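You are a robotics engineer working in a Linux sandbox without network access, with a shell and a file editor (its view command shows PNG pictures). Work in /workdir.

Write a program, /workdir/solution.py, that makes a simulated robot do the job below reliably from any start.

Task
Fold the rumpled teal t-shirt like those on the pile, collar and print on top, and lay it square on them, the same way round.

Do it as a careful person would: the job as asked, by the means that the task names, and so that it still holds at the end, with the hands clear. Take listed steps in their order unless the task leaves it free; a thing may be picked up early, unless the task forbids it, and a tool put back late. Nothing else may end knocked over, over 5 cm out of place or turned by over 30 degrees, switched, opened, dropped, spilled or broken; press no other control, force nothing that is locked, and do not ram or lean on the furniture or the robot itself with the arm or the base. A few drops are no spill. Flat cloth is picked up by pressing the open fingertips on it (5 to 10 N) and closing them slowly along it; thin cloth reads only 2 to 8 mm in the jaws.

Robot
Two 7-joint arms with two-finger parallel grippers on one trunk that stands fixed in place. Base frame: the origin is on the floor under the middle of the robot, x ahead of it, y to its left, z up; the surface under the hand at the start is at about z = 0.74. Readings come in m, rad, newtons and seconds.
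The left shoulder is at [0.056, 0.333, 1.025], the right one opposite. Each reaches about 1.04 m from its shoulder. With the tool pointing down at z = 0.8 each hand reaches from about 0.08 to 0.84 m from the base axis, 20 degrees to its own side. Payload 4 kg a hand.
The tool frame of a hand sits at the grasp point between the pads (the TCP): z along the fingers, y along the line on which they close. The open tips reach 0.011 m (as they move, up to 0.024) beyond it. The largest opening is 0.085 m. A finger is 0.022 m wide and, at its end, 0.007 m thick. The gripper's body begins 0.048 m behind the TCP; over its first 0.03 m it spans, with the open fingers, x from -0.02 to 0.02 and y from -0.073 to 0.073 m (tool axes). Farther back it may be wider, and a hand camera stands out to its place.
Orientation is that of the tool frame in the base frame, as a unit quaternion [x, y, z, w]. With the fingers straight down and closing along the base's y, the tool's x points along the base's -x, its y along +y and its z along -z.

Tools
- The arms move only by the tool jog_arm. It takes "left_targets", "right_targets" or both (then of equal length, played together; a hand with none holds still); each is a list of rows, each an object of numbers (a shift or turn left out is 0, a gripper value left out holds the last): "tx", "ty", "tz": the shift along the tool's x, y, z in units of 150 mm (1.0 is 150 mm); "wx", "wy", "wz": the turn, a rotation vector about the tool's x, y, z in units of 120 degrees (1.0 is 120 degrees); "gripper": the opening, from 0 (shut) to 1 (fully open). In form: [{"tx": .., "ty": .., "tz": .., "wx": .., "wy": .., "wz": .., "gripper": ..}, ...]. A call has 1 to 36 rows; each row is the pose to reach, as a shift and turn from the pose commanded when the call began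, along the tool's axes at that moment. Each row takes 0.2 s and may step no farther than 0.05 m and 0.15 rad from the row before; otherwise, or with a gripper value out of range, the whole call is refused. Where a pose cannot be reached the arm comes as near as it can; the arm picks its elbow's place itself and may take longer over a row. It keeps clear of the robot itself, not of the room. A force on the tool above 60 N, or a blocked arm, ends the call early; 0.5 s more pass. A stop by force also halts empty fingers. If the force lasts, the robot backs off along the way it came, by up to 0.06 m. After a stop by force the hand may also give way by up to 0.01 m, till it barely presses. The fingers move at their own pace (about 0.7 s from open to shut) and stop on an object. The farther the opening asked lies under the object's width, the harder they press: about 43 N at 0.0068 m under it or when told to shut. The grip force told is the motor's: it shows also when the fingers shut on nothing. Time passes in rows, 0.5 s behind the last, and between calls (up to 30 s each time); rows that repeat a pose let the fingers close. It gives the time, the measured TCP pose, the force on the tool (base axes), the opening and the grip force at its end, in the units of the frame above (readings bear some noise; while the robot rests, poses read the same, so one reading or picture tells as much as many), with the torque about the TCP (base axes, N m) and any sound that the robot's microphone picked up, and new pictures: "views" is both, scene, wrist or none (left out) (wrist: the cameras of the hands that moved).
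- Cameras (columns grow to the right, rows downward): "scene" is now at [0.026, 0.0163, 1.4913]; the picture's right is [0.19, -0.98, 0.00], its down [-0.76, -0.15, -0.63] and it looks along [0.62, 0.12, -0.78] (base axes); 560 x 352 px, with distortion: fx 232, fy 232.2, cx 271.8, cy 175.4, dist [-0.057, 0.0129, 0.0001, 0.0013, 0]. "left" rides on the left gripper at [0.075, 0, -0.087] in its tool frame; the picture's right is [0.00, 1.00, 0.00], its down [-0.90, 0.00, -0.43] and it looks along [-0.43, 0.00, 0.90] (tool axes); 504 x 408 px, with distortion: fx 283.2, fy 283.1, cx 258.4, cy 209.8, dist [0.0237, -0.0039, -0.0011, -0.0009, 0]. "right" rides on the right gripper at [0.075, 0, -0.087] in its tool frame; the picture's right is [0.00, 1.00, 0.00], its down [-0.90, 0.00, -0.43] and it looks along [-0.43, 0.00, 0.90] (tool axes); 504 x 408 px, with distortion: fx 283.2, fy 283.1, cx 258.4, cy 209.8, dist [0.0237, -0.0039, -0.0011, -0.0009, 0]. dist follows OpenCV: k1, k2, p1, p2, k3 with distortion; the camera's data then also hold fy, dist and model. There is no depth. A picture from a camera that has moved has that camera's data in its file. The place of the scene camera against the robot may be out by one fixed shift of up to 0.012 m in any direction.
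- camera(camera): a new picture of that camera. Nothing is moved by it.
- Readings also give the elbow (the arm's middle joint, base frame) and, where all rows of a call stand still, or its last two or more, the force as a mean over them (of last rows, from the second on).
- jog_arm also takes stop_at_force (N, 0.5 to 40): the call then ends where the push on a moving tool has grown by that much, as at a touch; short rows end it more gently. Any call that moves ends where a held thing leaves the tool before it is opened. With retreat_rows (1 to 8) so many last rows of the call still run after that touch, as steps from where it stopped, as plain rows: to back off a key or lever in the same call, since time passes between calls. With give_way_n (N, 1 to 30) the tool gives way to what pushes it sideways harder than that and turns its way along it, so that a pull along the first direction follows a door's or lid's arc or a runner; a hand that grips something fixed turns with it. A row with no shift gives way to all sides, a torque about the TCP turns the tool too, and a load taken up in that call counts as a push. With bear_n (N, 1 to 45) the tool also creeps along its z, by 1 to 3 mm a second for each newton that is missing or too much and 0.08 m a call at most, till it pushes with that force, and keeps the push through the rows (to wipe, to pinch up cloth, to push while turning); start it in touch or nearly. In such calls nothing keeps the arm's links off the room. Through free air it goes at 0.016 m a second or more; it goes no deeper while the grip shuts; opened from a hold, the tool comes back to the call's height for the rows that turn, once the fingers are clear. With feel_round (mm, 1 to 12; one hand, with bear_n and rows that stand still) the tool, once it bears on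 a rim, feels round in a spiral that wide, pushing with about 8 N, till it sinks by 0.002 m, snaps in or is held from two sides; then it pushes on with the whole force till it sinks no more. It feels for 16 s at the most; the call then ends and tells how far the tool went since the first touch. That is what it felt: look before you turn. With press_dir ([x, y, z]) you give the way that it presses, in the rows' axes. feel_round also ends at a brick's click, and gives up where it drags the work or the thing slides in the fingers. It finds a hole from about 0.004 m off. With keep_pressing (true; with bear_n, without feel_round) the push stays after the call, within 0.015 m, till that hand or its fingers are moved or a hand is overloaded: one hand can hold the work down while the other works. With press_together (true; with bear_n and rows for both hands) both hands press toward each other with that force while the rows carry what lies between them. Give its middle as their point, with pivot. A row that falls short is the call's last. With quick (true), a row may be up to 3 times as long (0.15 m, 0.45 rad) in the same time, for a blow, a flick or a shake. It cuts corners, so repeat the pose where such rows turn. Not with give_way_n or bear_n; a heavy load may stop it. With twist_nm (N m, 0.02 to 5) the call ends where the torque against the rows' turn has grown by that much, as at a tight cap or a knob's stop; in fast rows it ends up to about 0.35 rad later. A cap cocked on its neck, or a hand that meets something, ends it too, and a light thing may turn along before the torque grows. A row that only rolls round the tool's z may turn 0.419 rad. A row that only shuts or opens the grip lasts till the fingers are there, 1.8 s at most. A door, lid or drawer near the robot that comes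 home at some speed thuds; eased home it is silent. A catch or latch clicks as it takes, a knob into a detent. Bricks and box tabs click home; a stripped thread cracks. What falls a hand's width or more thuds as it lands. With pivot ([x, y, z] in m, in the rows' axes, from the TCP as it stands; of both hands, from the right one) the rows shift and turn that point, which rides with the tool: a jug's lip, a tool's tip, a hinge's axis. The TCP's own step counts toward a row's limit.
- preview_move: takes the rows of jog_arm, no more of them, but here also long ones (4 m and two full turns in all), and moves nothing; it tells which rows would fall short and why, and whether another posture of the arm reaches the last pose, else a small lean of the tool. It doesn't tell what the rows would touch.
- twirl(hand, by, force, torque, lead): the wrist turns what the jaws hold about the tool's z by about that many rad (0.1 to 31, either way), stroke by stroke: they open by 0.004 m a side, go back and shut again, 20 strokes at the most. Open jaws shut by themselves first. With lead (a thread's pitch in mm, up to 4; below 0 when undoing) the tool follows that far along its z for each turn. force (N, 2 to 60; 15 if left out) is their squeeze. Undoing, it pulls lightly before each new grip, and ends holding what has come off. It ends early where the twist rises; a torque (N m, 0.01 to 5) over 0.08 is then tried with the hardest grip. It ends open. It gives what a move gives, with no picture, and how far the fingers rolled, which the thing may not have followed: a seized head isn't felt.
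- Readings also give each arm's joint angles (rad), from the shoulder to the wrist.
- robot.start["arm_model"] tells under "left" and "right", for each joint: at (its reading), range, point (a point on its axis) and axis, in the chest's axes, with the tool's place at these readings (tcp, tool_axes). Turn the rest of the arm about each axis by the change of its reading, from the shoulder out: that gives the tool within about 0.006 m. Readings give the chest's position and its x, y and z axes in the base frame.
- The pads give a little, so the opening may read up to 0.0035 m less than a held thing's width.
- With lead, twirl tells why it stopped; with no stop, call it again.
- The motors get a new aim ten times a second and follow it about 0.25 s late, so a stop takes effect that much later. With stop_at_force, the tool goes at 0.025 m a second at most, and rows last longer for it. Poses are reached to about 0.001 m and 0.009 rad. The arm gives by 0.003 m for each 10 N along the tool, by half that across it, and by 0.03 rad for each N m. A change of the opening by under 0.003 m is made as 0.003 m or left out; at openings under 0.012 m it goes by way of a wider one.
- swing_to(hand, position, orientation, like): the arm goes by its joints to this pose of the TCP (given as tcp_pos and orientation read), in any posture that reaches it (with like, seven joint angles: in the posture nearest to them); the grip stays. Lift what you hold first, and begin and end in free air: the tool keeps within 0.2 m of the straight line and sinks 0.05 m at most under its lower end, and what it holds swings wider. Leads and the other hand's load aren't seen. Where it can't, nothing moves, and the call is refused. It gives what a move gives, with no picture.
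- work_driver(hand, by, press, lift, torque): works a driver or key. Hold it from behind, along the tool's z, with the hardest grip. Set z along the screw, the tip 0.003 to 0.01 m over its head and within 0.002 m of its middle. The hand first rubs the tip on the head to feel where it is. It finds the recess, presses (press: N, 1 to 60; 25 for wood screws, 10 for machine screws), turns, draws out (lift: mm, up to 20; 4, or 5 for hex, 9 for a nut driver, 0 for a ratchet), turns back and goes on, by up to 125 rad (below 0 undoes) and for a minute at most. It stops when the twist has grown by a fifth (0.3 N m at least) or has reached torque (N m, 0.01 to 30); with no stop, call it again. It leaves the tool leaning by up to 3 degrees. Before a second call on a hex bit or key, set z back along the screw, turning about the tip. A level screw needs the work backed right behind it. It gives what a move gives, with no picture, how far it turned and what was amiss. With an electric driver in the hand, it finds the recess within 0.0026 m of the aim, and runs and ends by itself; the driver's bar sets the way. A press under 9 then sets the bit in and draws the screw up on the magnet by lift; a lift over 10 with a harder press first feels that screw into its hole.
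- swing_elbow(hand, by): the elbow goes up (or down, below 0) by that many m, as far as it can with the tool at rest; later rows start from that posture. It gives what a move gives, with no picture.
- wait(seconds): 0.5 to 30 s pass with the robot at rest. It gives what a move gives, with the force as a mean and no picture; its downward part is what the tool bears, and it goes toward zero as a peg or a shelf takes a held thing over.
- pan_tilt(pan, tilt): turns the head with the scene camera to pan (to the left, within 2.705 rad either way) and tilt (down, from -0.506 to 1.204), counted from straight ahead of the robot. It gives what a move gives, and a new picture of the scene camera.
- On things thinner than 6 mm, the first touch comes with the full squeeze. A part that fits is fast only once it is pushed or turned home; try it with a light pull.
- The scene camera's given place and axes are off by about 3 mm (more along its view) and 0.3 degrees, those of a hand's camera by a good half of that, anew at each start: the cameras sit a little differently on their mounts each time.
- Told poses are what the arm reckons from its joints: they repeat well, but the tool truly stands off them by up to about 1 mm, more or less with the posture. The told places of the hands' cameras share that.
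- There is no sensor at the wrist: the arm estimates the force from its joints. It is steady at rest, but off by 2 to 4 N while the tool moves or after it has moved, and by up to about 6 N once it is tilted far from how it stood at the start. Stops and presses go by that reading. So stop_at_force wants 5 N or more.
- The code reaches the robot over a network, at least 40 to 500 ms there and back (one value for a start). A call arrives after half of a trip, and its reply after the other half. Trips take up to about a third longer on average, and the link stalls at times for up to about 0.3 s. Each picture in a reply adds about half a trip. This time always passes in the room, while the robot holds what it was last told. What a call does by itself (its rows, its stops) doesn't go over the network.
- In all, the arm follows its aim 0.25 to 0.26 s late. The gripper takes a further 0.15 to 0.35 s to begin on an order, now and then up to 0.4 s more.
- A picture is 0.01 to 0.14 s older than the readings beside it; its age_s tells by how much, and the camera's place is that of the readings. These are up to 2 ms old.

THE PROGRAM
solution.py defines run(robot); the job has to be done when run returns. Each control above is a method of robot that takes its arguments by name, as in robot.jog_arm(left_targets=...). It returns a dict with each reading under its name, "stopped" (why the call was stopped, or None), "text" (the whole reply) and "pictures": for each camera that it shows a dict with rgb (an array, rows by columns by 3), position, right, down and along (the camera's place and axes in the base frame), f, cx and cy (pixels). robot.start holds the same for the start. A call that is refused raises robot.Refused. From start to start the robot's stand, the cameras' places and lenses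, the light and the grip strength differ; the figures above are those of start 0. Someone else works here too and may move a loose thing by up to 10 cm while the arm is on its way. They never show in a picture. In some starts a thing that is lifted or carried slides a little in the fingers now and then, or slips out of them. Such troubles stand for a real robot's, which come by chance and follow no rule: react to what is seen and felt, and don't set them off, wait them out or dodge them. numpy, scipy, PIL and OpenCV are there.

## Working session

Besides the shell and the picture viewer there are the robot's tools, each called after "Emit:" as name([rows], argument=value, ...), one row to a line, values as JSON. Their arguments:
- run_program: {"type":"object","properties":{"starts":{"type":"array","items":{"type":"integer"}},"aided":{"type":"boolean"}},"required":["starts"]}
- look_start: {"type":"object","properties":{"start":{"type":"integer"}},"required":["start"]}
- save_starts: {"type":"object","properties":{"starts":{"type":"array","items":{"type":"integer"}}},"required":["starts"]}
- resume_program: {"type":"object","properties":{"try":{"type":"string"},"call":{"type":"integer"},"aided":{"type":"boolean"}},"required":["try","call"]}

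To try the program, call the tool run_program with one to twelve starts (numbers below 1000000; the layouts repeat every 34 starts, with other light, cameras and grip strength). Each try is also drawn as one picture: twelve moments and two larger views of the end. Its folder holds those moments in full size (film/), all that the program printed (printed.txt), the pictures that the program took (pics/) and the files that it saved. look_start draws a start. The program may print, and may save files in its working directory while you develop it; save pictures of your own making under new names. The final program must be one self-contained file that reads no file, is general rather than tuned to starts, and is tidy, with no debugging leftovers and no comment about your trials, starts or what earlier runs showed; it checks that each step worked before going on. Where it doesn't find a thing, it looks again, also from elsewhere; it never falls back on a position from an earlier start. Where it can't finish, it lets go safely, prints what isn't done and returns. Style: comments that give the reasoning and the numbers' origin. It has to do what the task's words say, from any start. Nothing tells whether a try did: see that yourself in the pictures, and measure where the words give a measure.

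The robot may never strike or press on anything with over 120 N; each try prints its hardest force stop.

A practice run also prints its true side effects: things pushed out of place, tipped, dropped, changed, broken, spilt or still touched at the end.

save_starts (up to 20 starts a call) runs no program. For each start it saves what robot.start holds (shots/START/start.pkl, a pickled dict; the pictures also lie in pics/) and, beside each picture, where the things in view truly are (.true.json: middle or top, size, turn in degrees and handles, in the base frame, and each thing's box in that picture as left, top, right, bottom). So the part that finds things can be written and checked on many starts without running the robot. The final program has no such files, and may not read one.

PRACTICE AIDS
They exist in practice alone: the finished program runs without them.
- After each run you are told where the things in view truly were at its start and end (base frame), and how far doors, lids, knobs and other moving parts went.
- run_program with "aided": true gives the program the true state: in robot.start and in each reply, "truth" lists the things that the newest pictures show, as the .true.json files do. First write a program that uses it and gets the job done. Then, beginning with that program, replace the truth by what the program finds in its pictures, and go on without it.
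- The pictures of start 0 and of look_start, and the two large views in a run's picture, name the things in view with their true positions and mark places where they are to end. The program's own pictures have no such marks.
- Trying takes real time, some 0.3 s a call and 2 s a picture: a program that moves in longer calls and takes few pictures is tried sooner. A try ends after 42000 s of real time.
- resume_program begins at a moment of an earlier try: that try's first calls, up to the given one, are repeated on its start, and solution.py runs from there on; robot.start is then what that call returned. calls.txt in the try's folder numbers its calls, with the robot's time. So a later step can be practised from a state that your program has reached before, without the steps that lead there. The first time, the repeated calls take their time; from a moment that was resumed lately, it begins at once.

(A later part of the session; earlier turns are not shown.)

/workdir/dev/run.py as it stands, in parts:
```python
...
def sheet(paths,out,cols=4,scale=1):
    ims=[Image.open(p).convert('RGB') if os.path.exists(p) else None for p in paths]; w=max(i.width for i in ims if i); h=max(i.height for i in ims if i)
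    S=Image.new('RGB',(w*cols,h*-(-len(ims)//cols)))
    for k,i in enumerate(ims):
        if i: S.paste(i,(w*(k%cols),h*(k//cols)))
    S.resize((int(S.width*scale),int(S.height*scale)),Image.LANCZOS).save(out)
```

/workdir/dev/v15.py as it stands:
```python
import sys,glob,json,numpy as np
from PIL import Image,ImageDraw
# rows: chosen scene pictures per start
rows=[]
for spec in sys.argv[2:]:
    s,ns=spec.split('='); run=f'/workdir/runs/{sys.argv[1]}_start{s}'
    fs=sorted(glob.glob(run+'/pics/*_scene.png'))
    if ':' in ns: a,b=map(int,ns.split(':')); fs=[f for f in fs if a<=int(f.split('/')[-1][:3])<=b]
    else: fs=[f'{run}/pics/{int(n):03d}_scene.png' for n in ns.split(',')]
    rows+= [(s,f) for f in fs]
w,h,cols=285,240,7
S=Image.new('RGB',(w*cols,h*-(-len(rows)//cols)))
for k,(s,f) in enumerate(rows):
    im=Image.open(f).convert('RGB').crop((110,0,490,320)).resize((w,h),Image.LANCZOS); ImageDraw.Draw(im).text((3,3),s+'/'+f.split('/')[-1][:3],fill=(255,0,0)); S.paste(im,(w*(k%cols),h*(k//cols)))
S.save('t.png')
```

View /workdir/dev/t1.png

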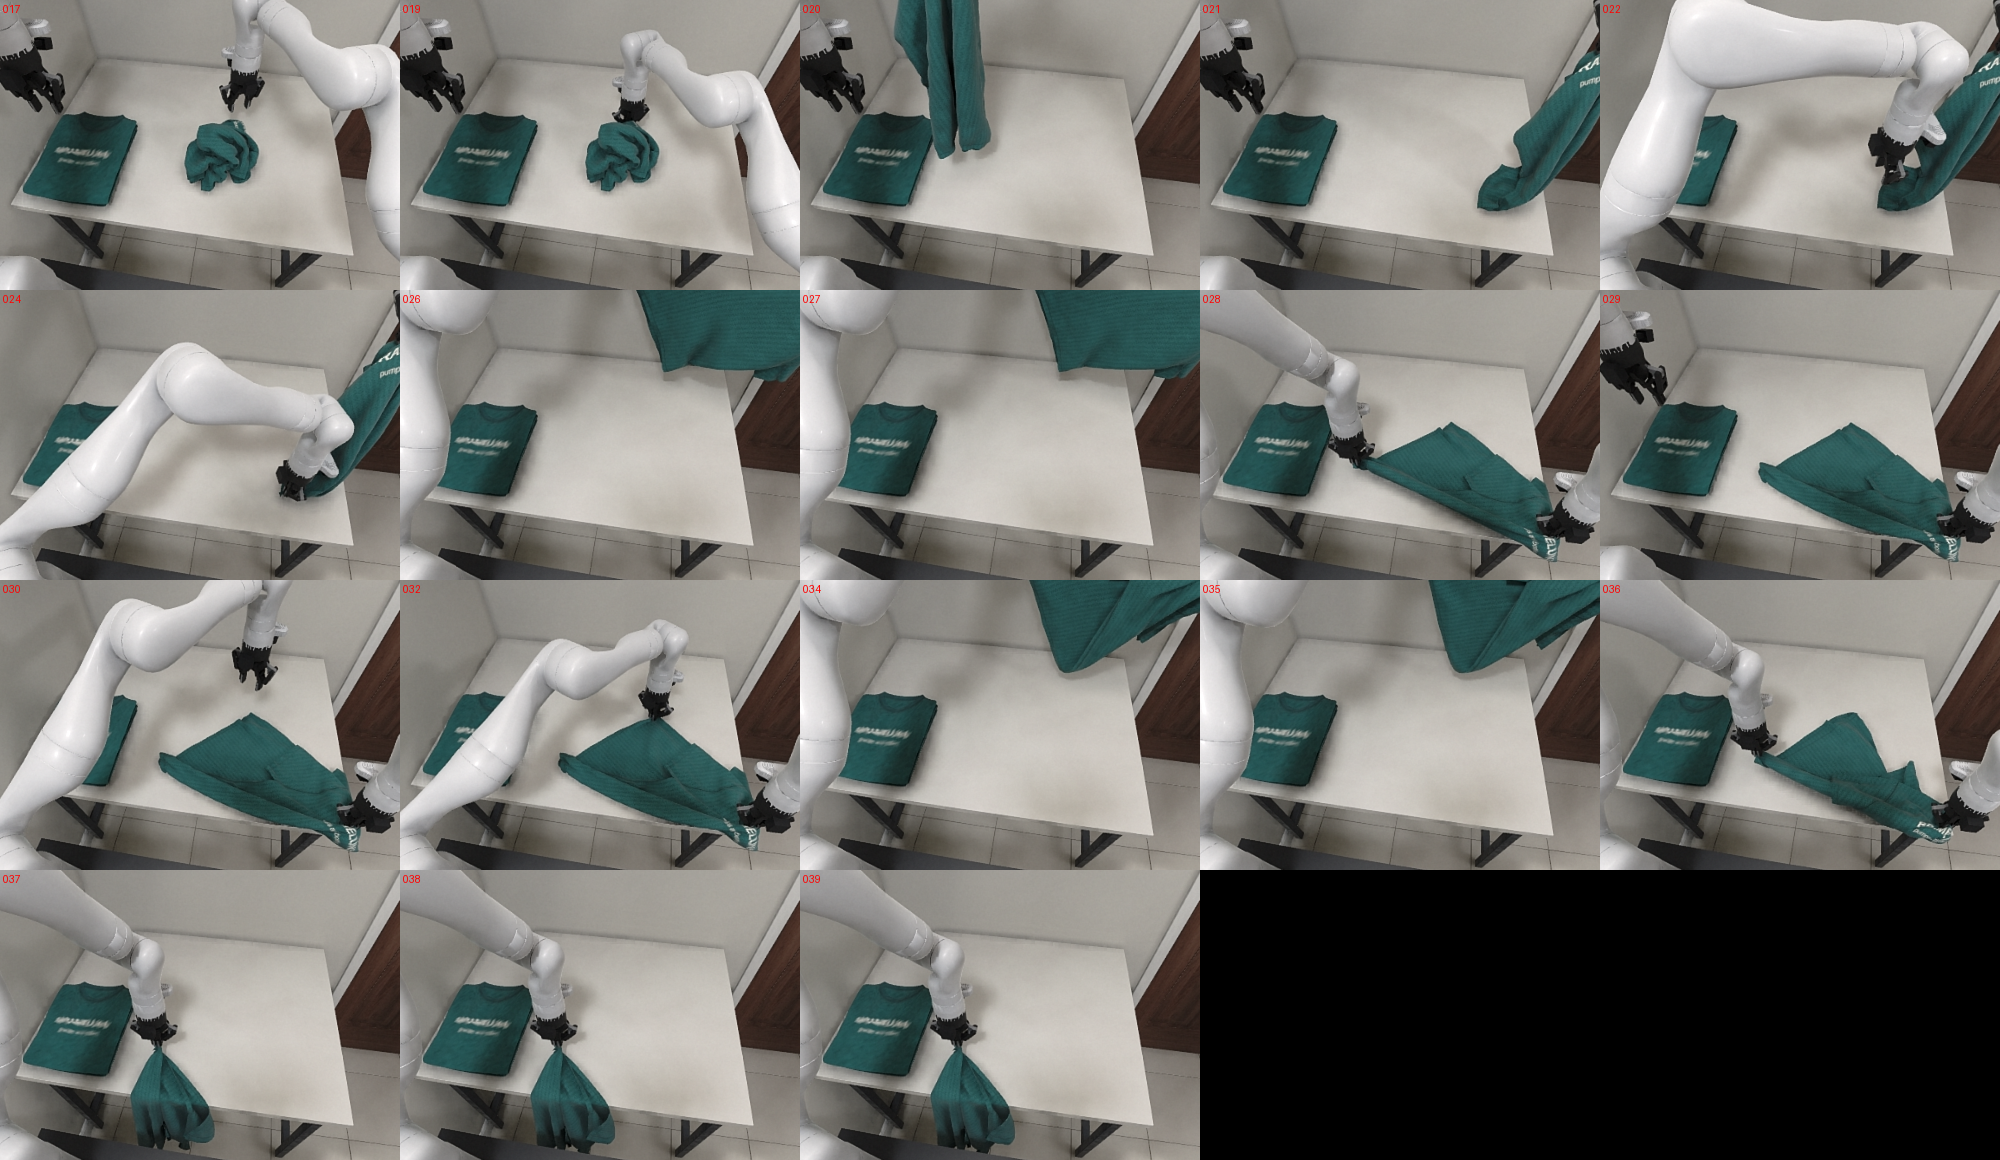

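View /workdir/dev/m0.png

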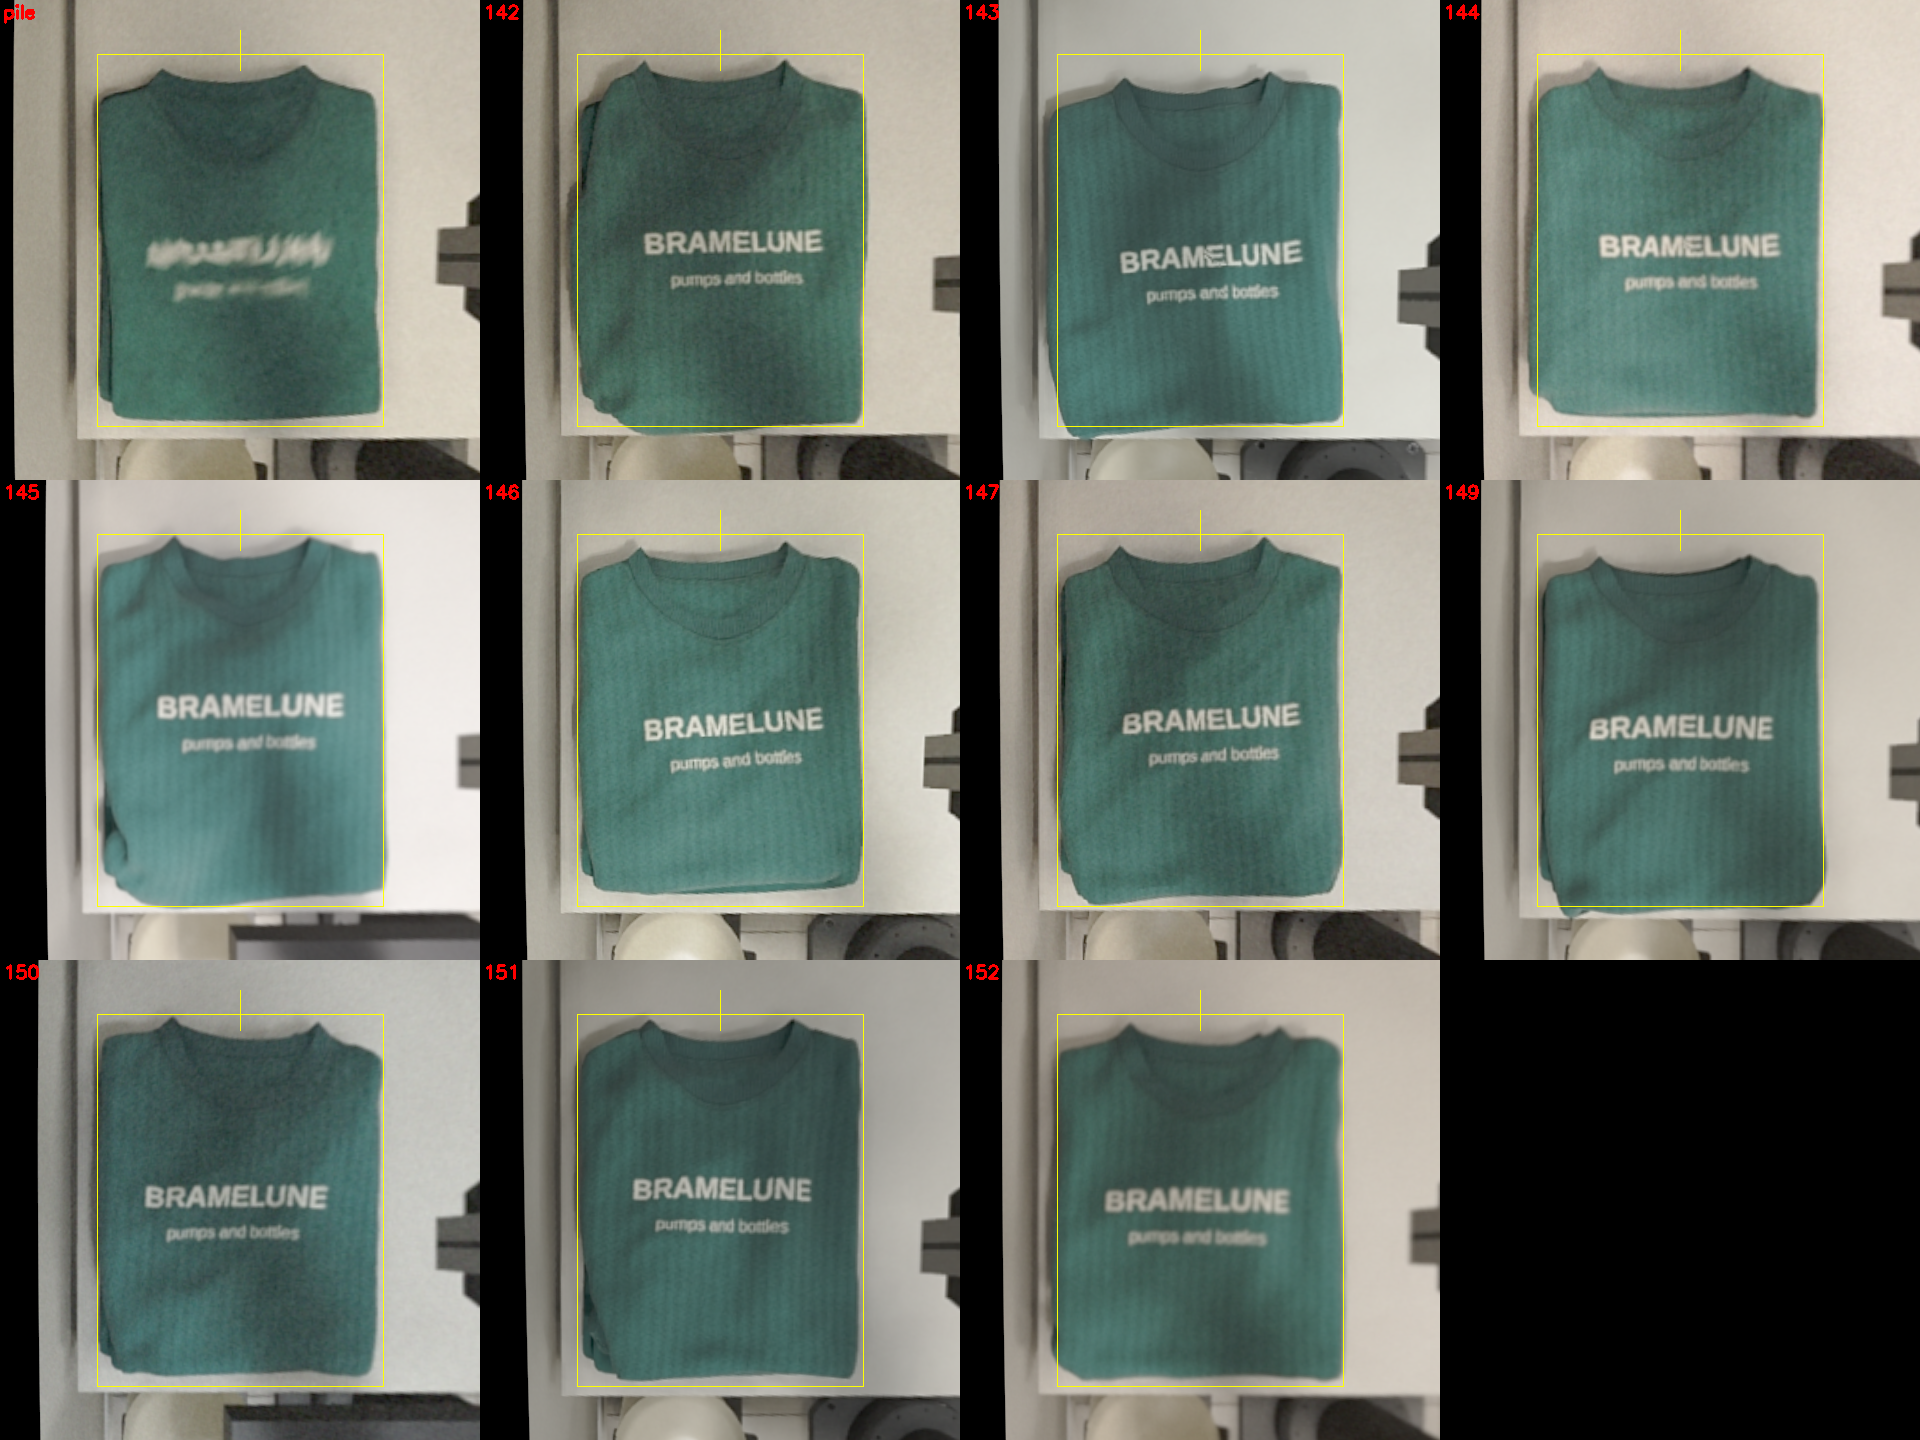

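View /workdir/dev/m1.png

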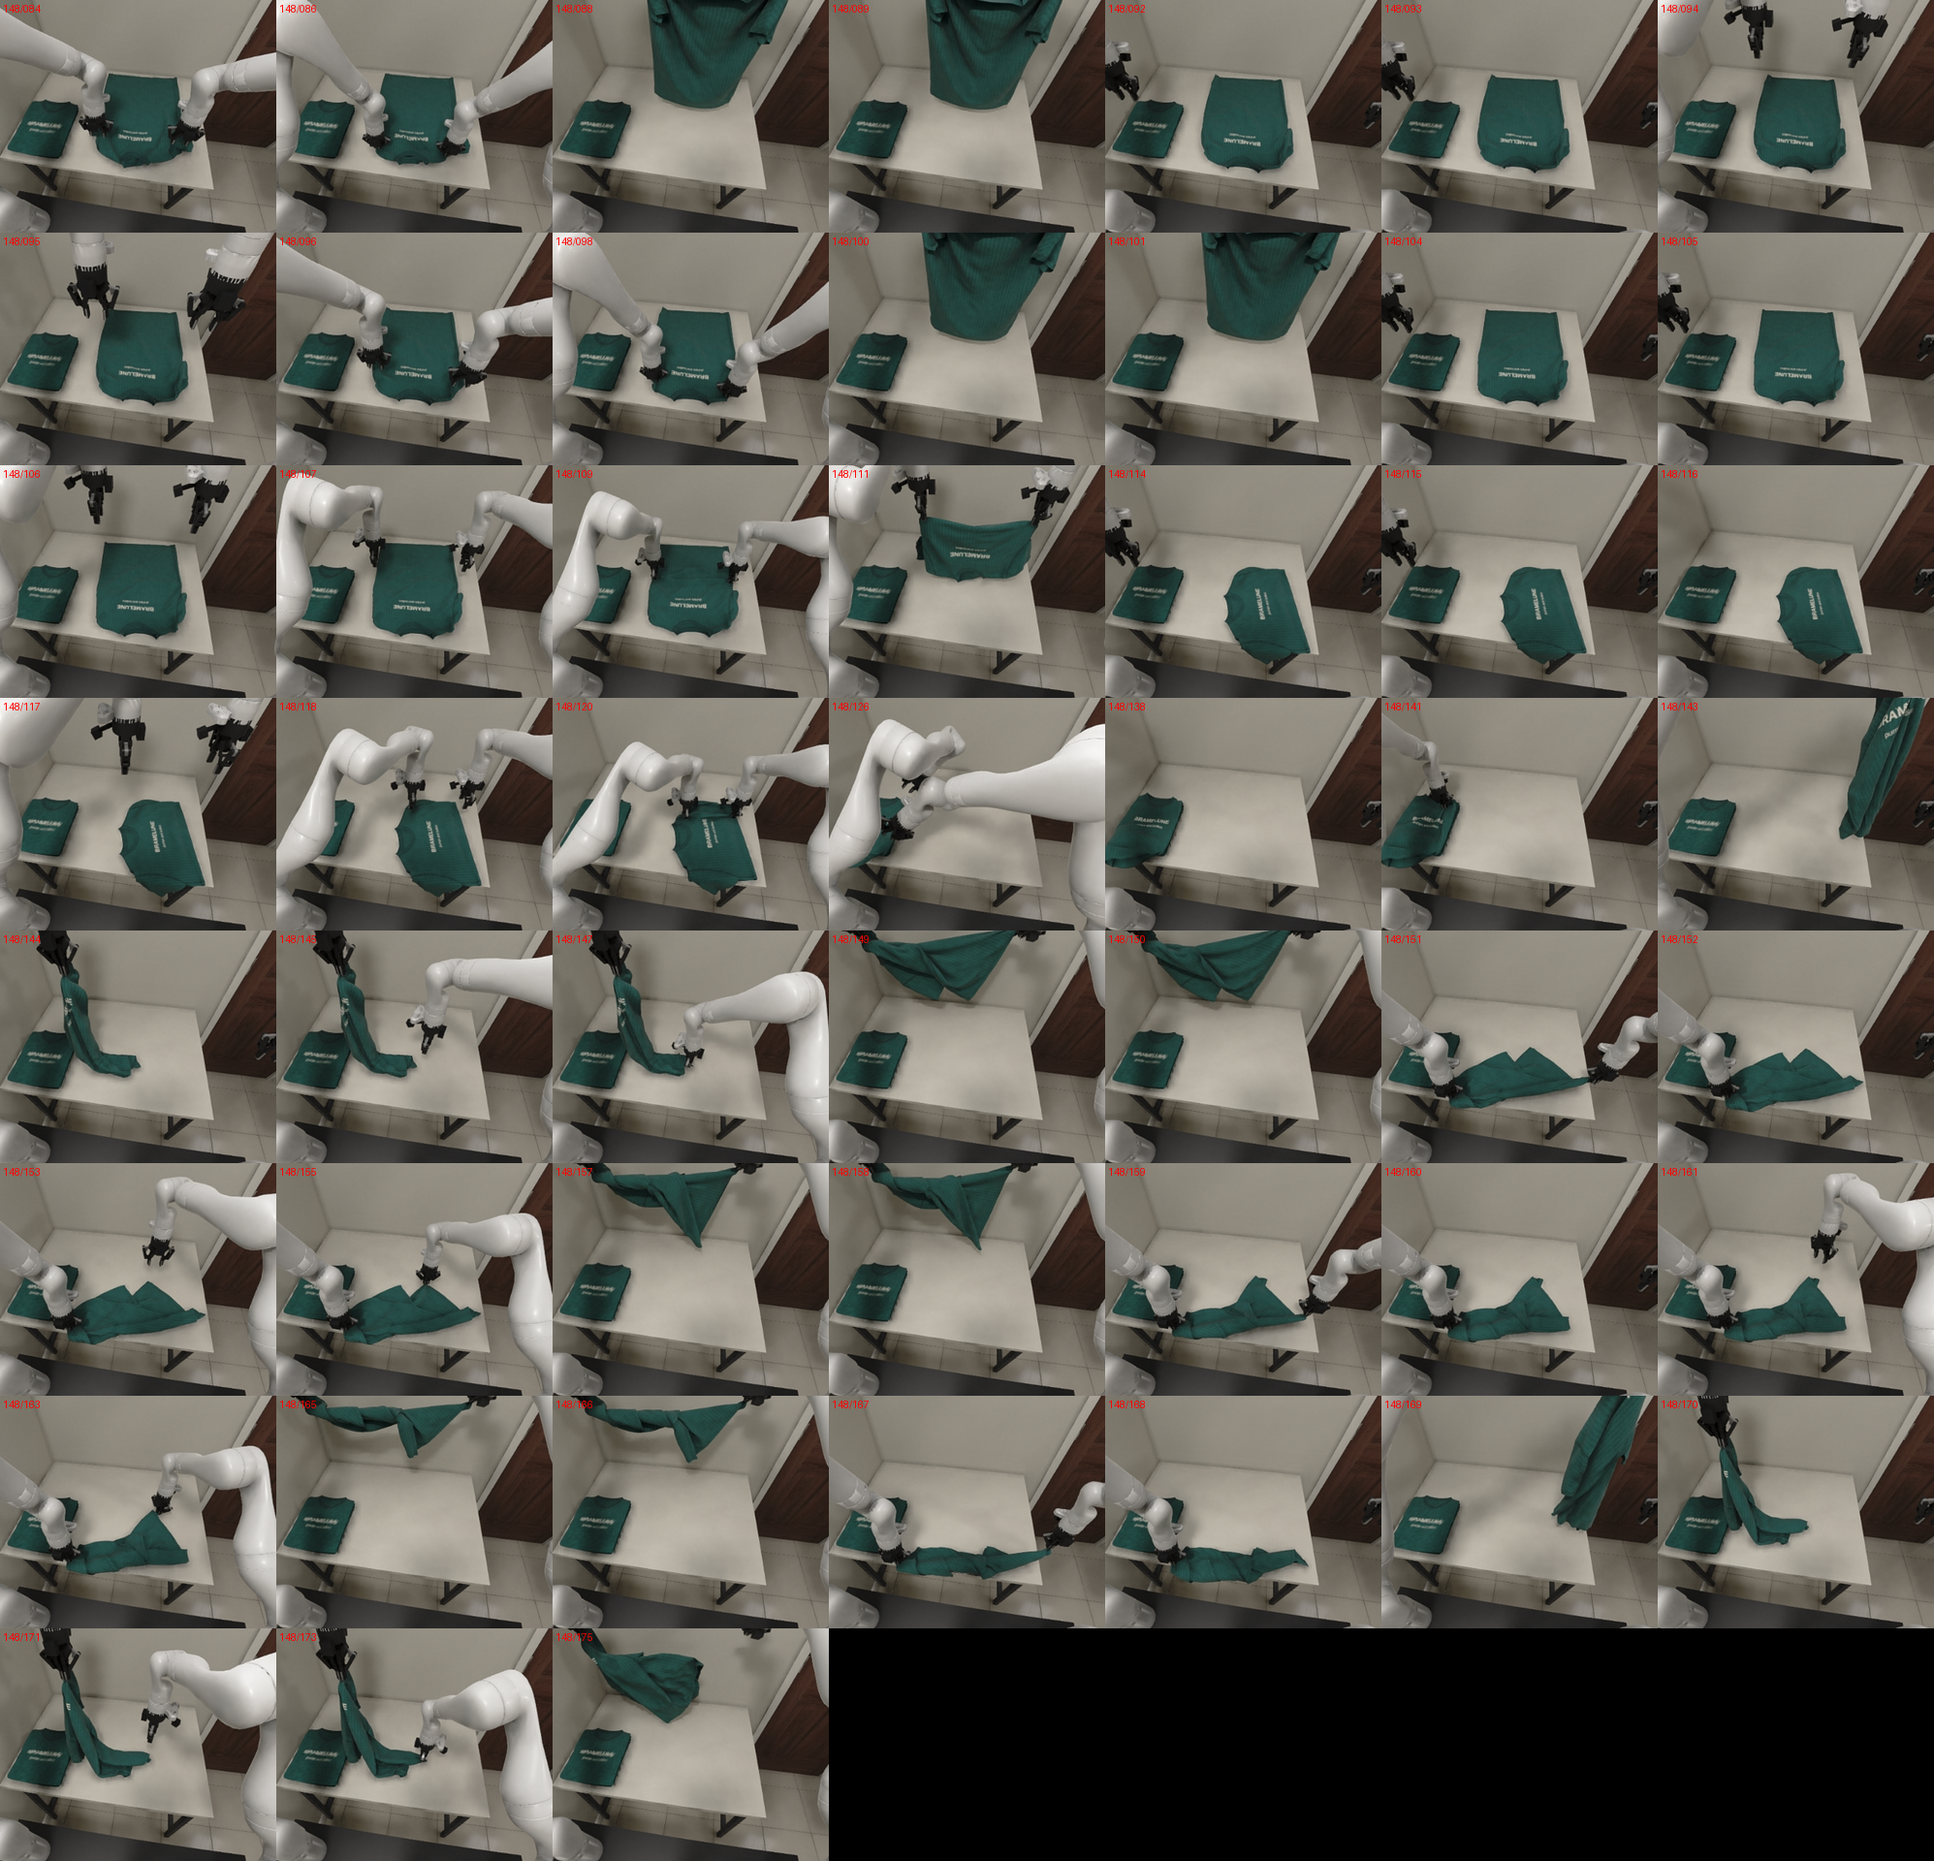

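View /workdir/dev/m2.png

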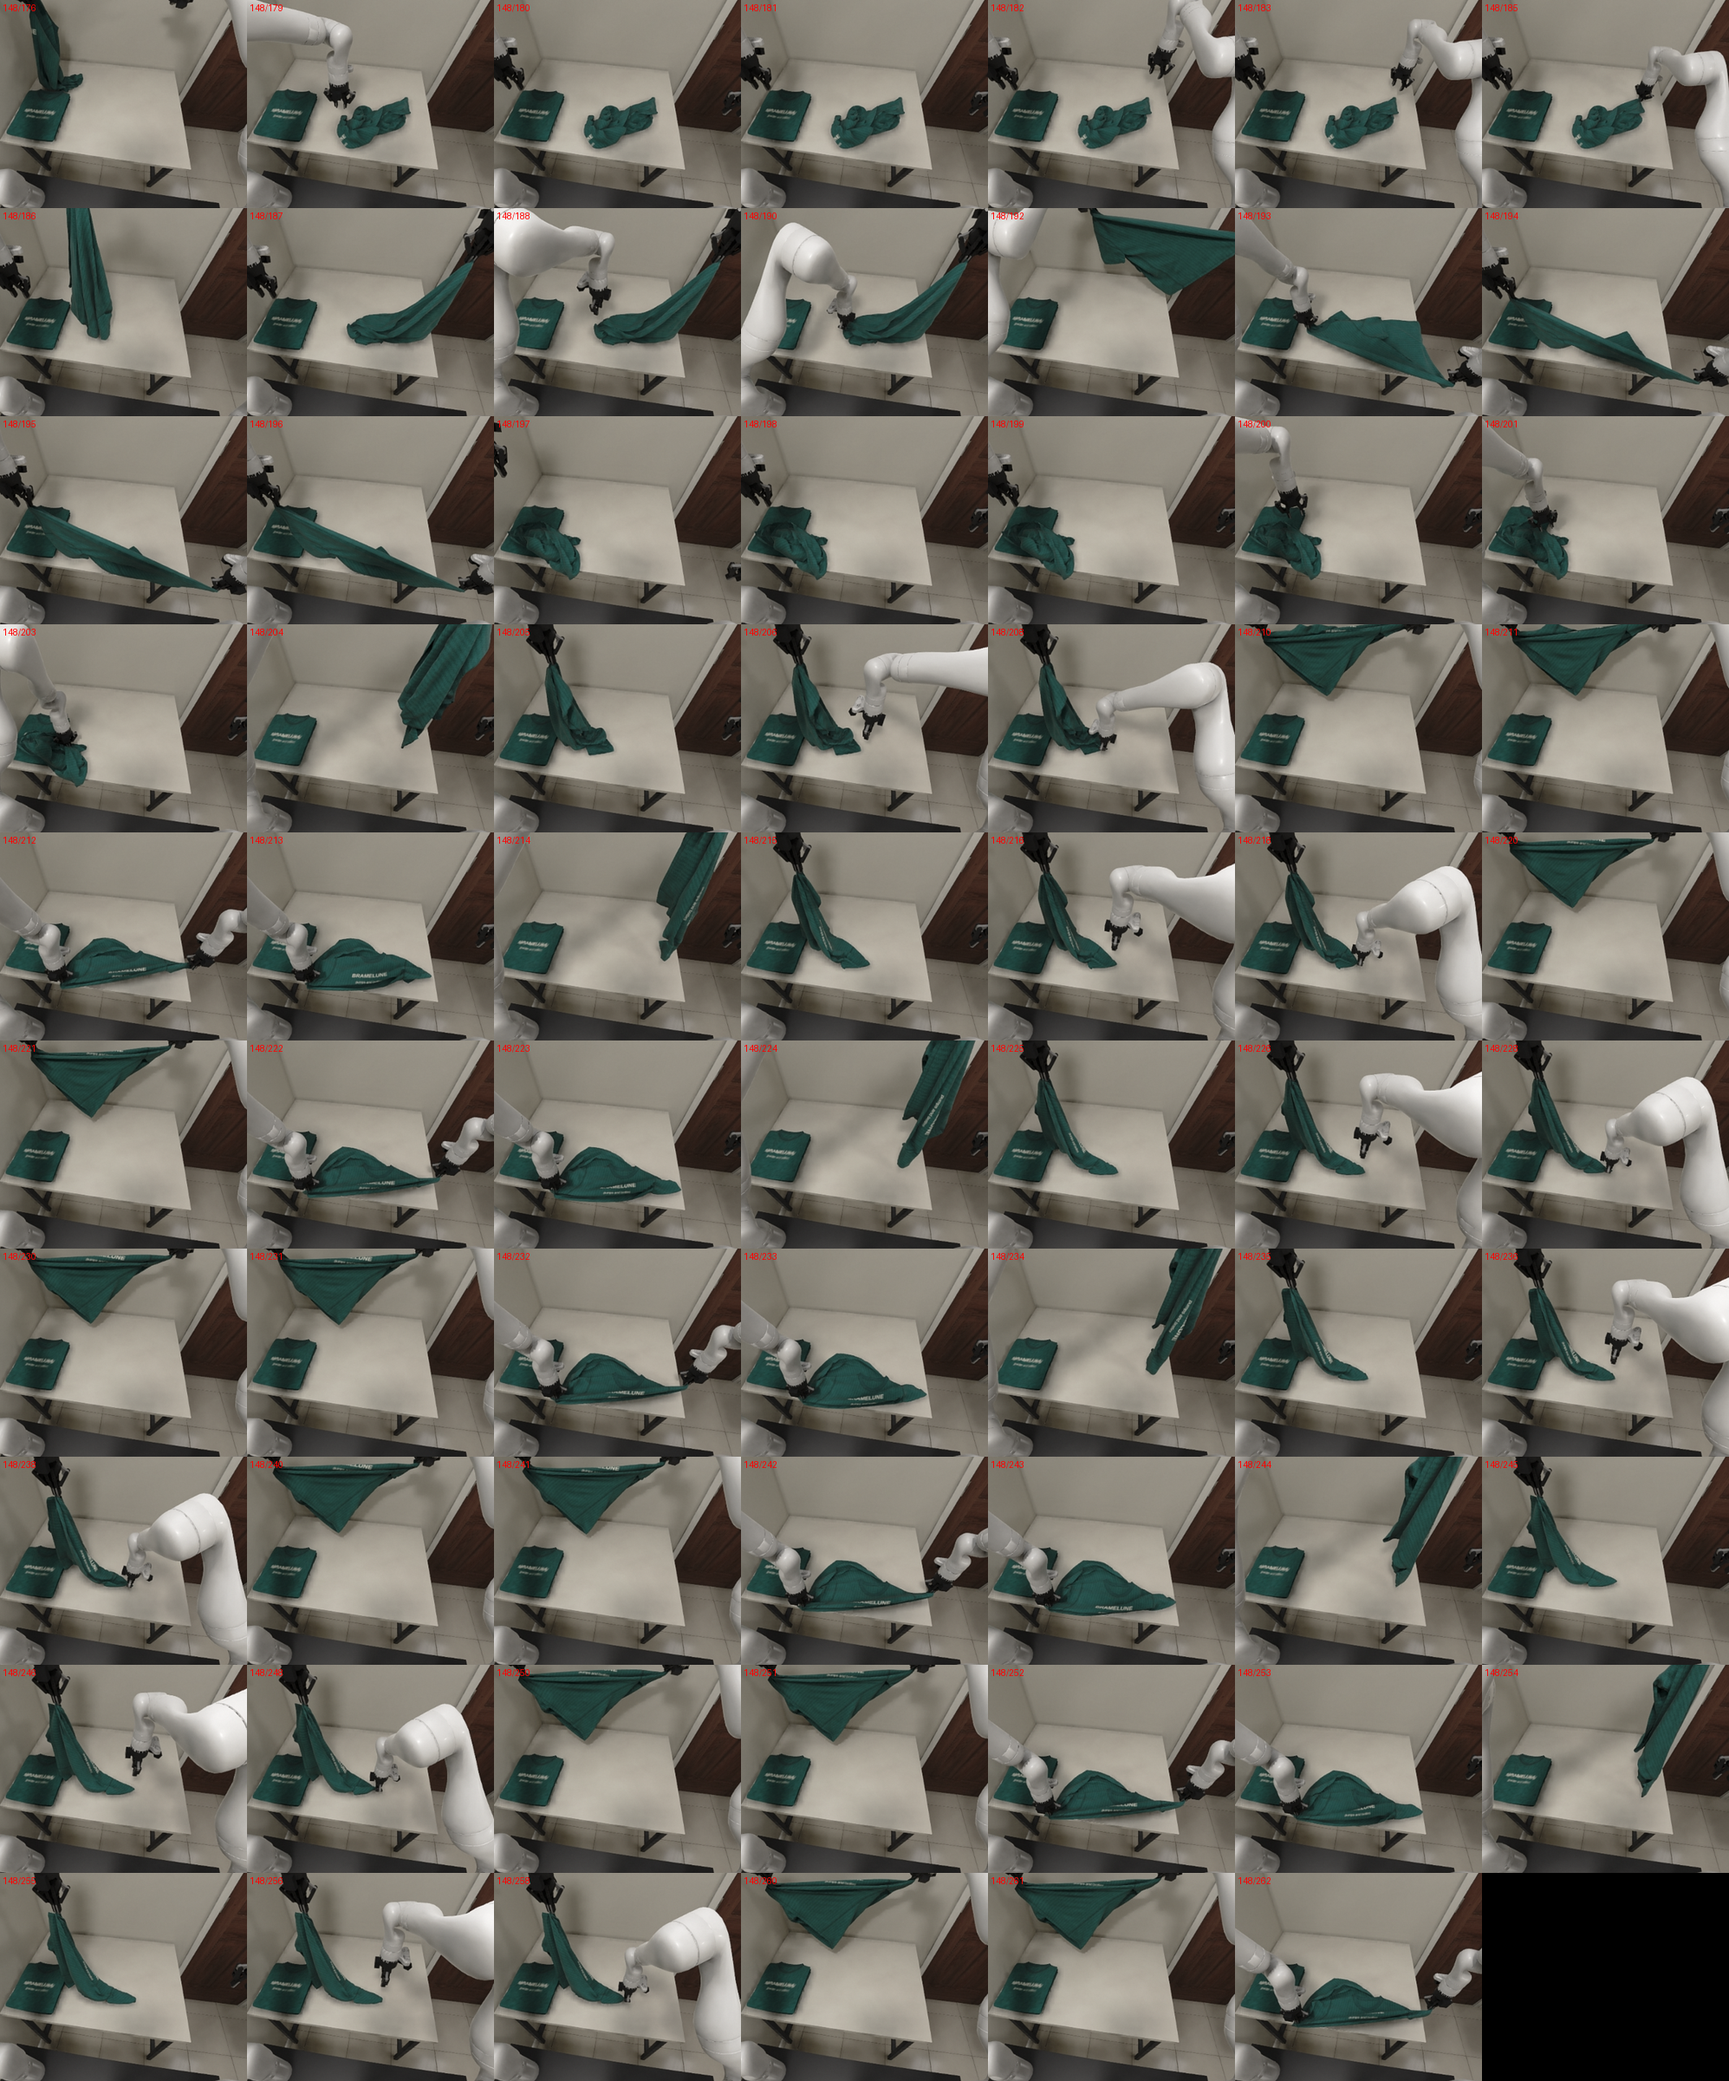

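```bash
cd /workdir/dev; r=../runs/018_start148; for n in 010 040 084 138 179 220 262; do f=$(ls $r/pics/${n}_* 2>/dev/null| head -1); echo $n $(stat -c %y $f | cut -c12-19) $(sed -n "$((10#$n))p" $r/calls.txt); done; for s in 142 143 146 151 153; do stat -c "%y %n" ../runs/018_start$s/printed.txt $(ls ../runs/018_start$s/pics/*png | tail -1)| cut -c12-19,36-; done
python3 v15.py 018 148=17:83; cp t.png m1.png
python3 - <<'EOF'
from run import sheet
r='/workdir/runs/018_start148/pics/'
sheet([r+n+'.png' for n in('106_left','106_right','117_left','117_right','138_left','126_scene')],'m2.png',cols=3)
EOF
```

```text
010 10 34.2 s jog_arm
040 40 126.7 s jog_arm
084 00:00:00 84 271.5 s jog_arm
138 00:00:00 138 429.8 s jog_arm
179 00:00:00 179 564.1 s jog_arm
220 00:00:00 220 707.4 s jog_arm
262 00:00:00 262 854.1 s jog_arm
06:45:17 ../runs/018_start142/printed.txt
00:00:00 ../runs/018_start142/pics/146_scene.png
05:43:40 ../runs/018_start143/printed.txt
00:00:00 ../runs/018_start143/pics/095_scene.png
05:59:28 ../runs/018_start146/printed.txt
00:00:00 ../runs/018_start146/pics/093_scene.png
06:39:16 ../runs/018_start151/printed.txt
00:00:00 ../runs/018_start151/pics/142_scene.png
05:37:40 ../runs/018_start153/printed.txt
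00:00:00 ../runs/018_start153/pics/071_scene.pngstat: missing operand
Try 'stat --help' for more information.
stat: missing operand
Try 'stat --help' for more information.
```

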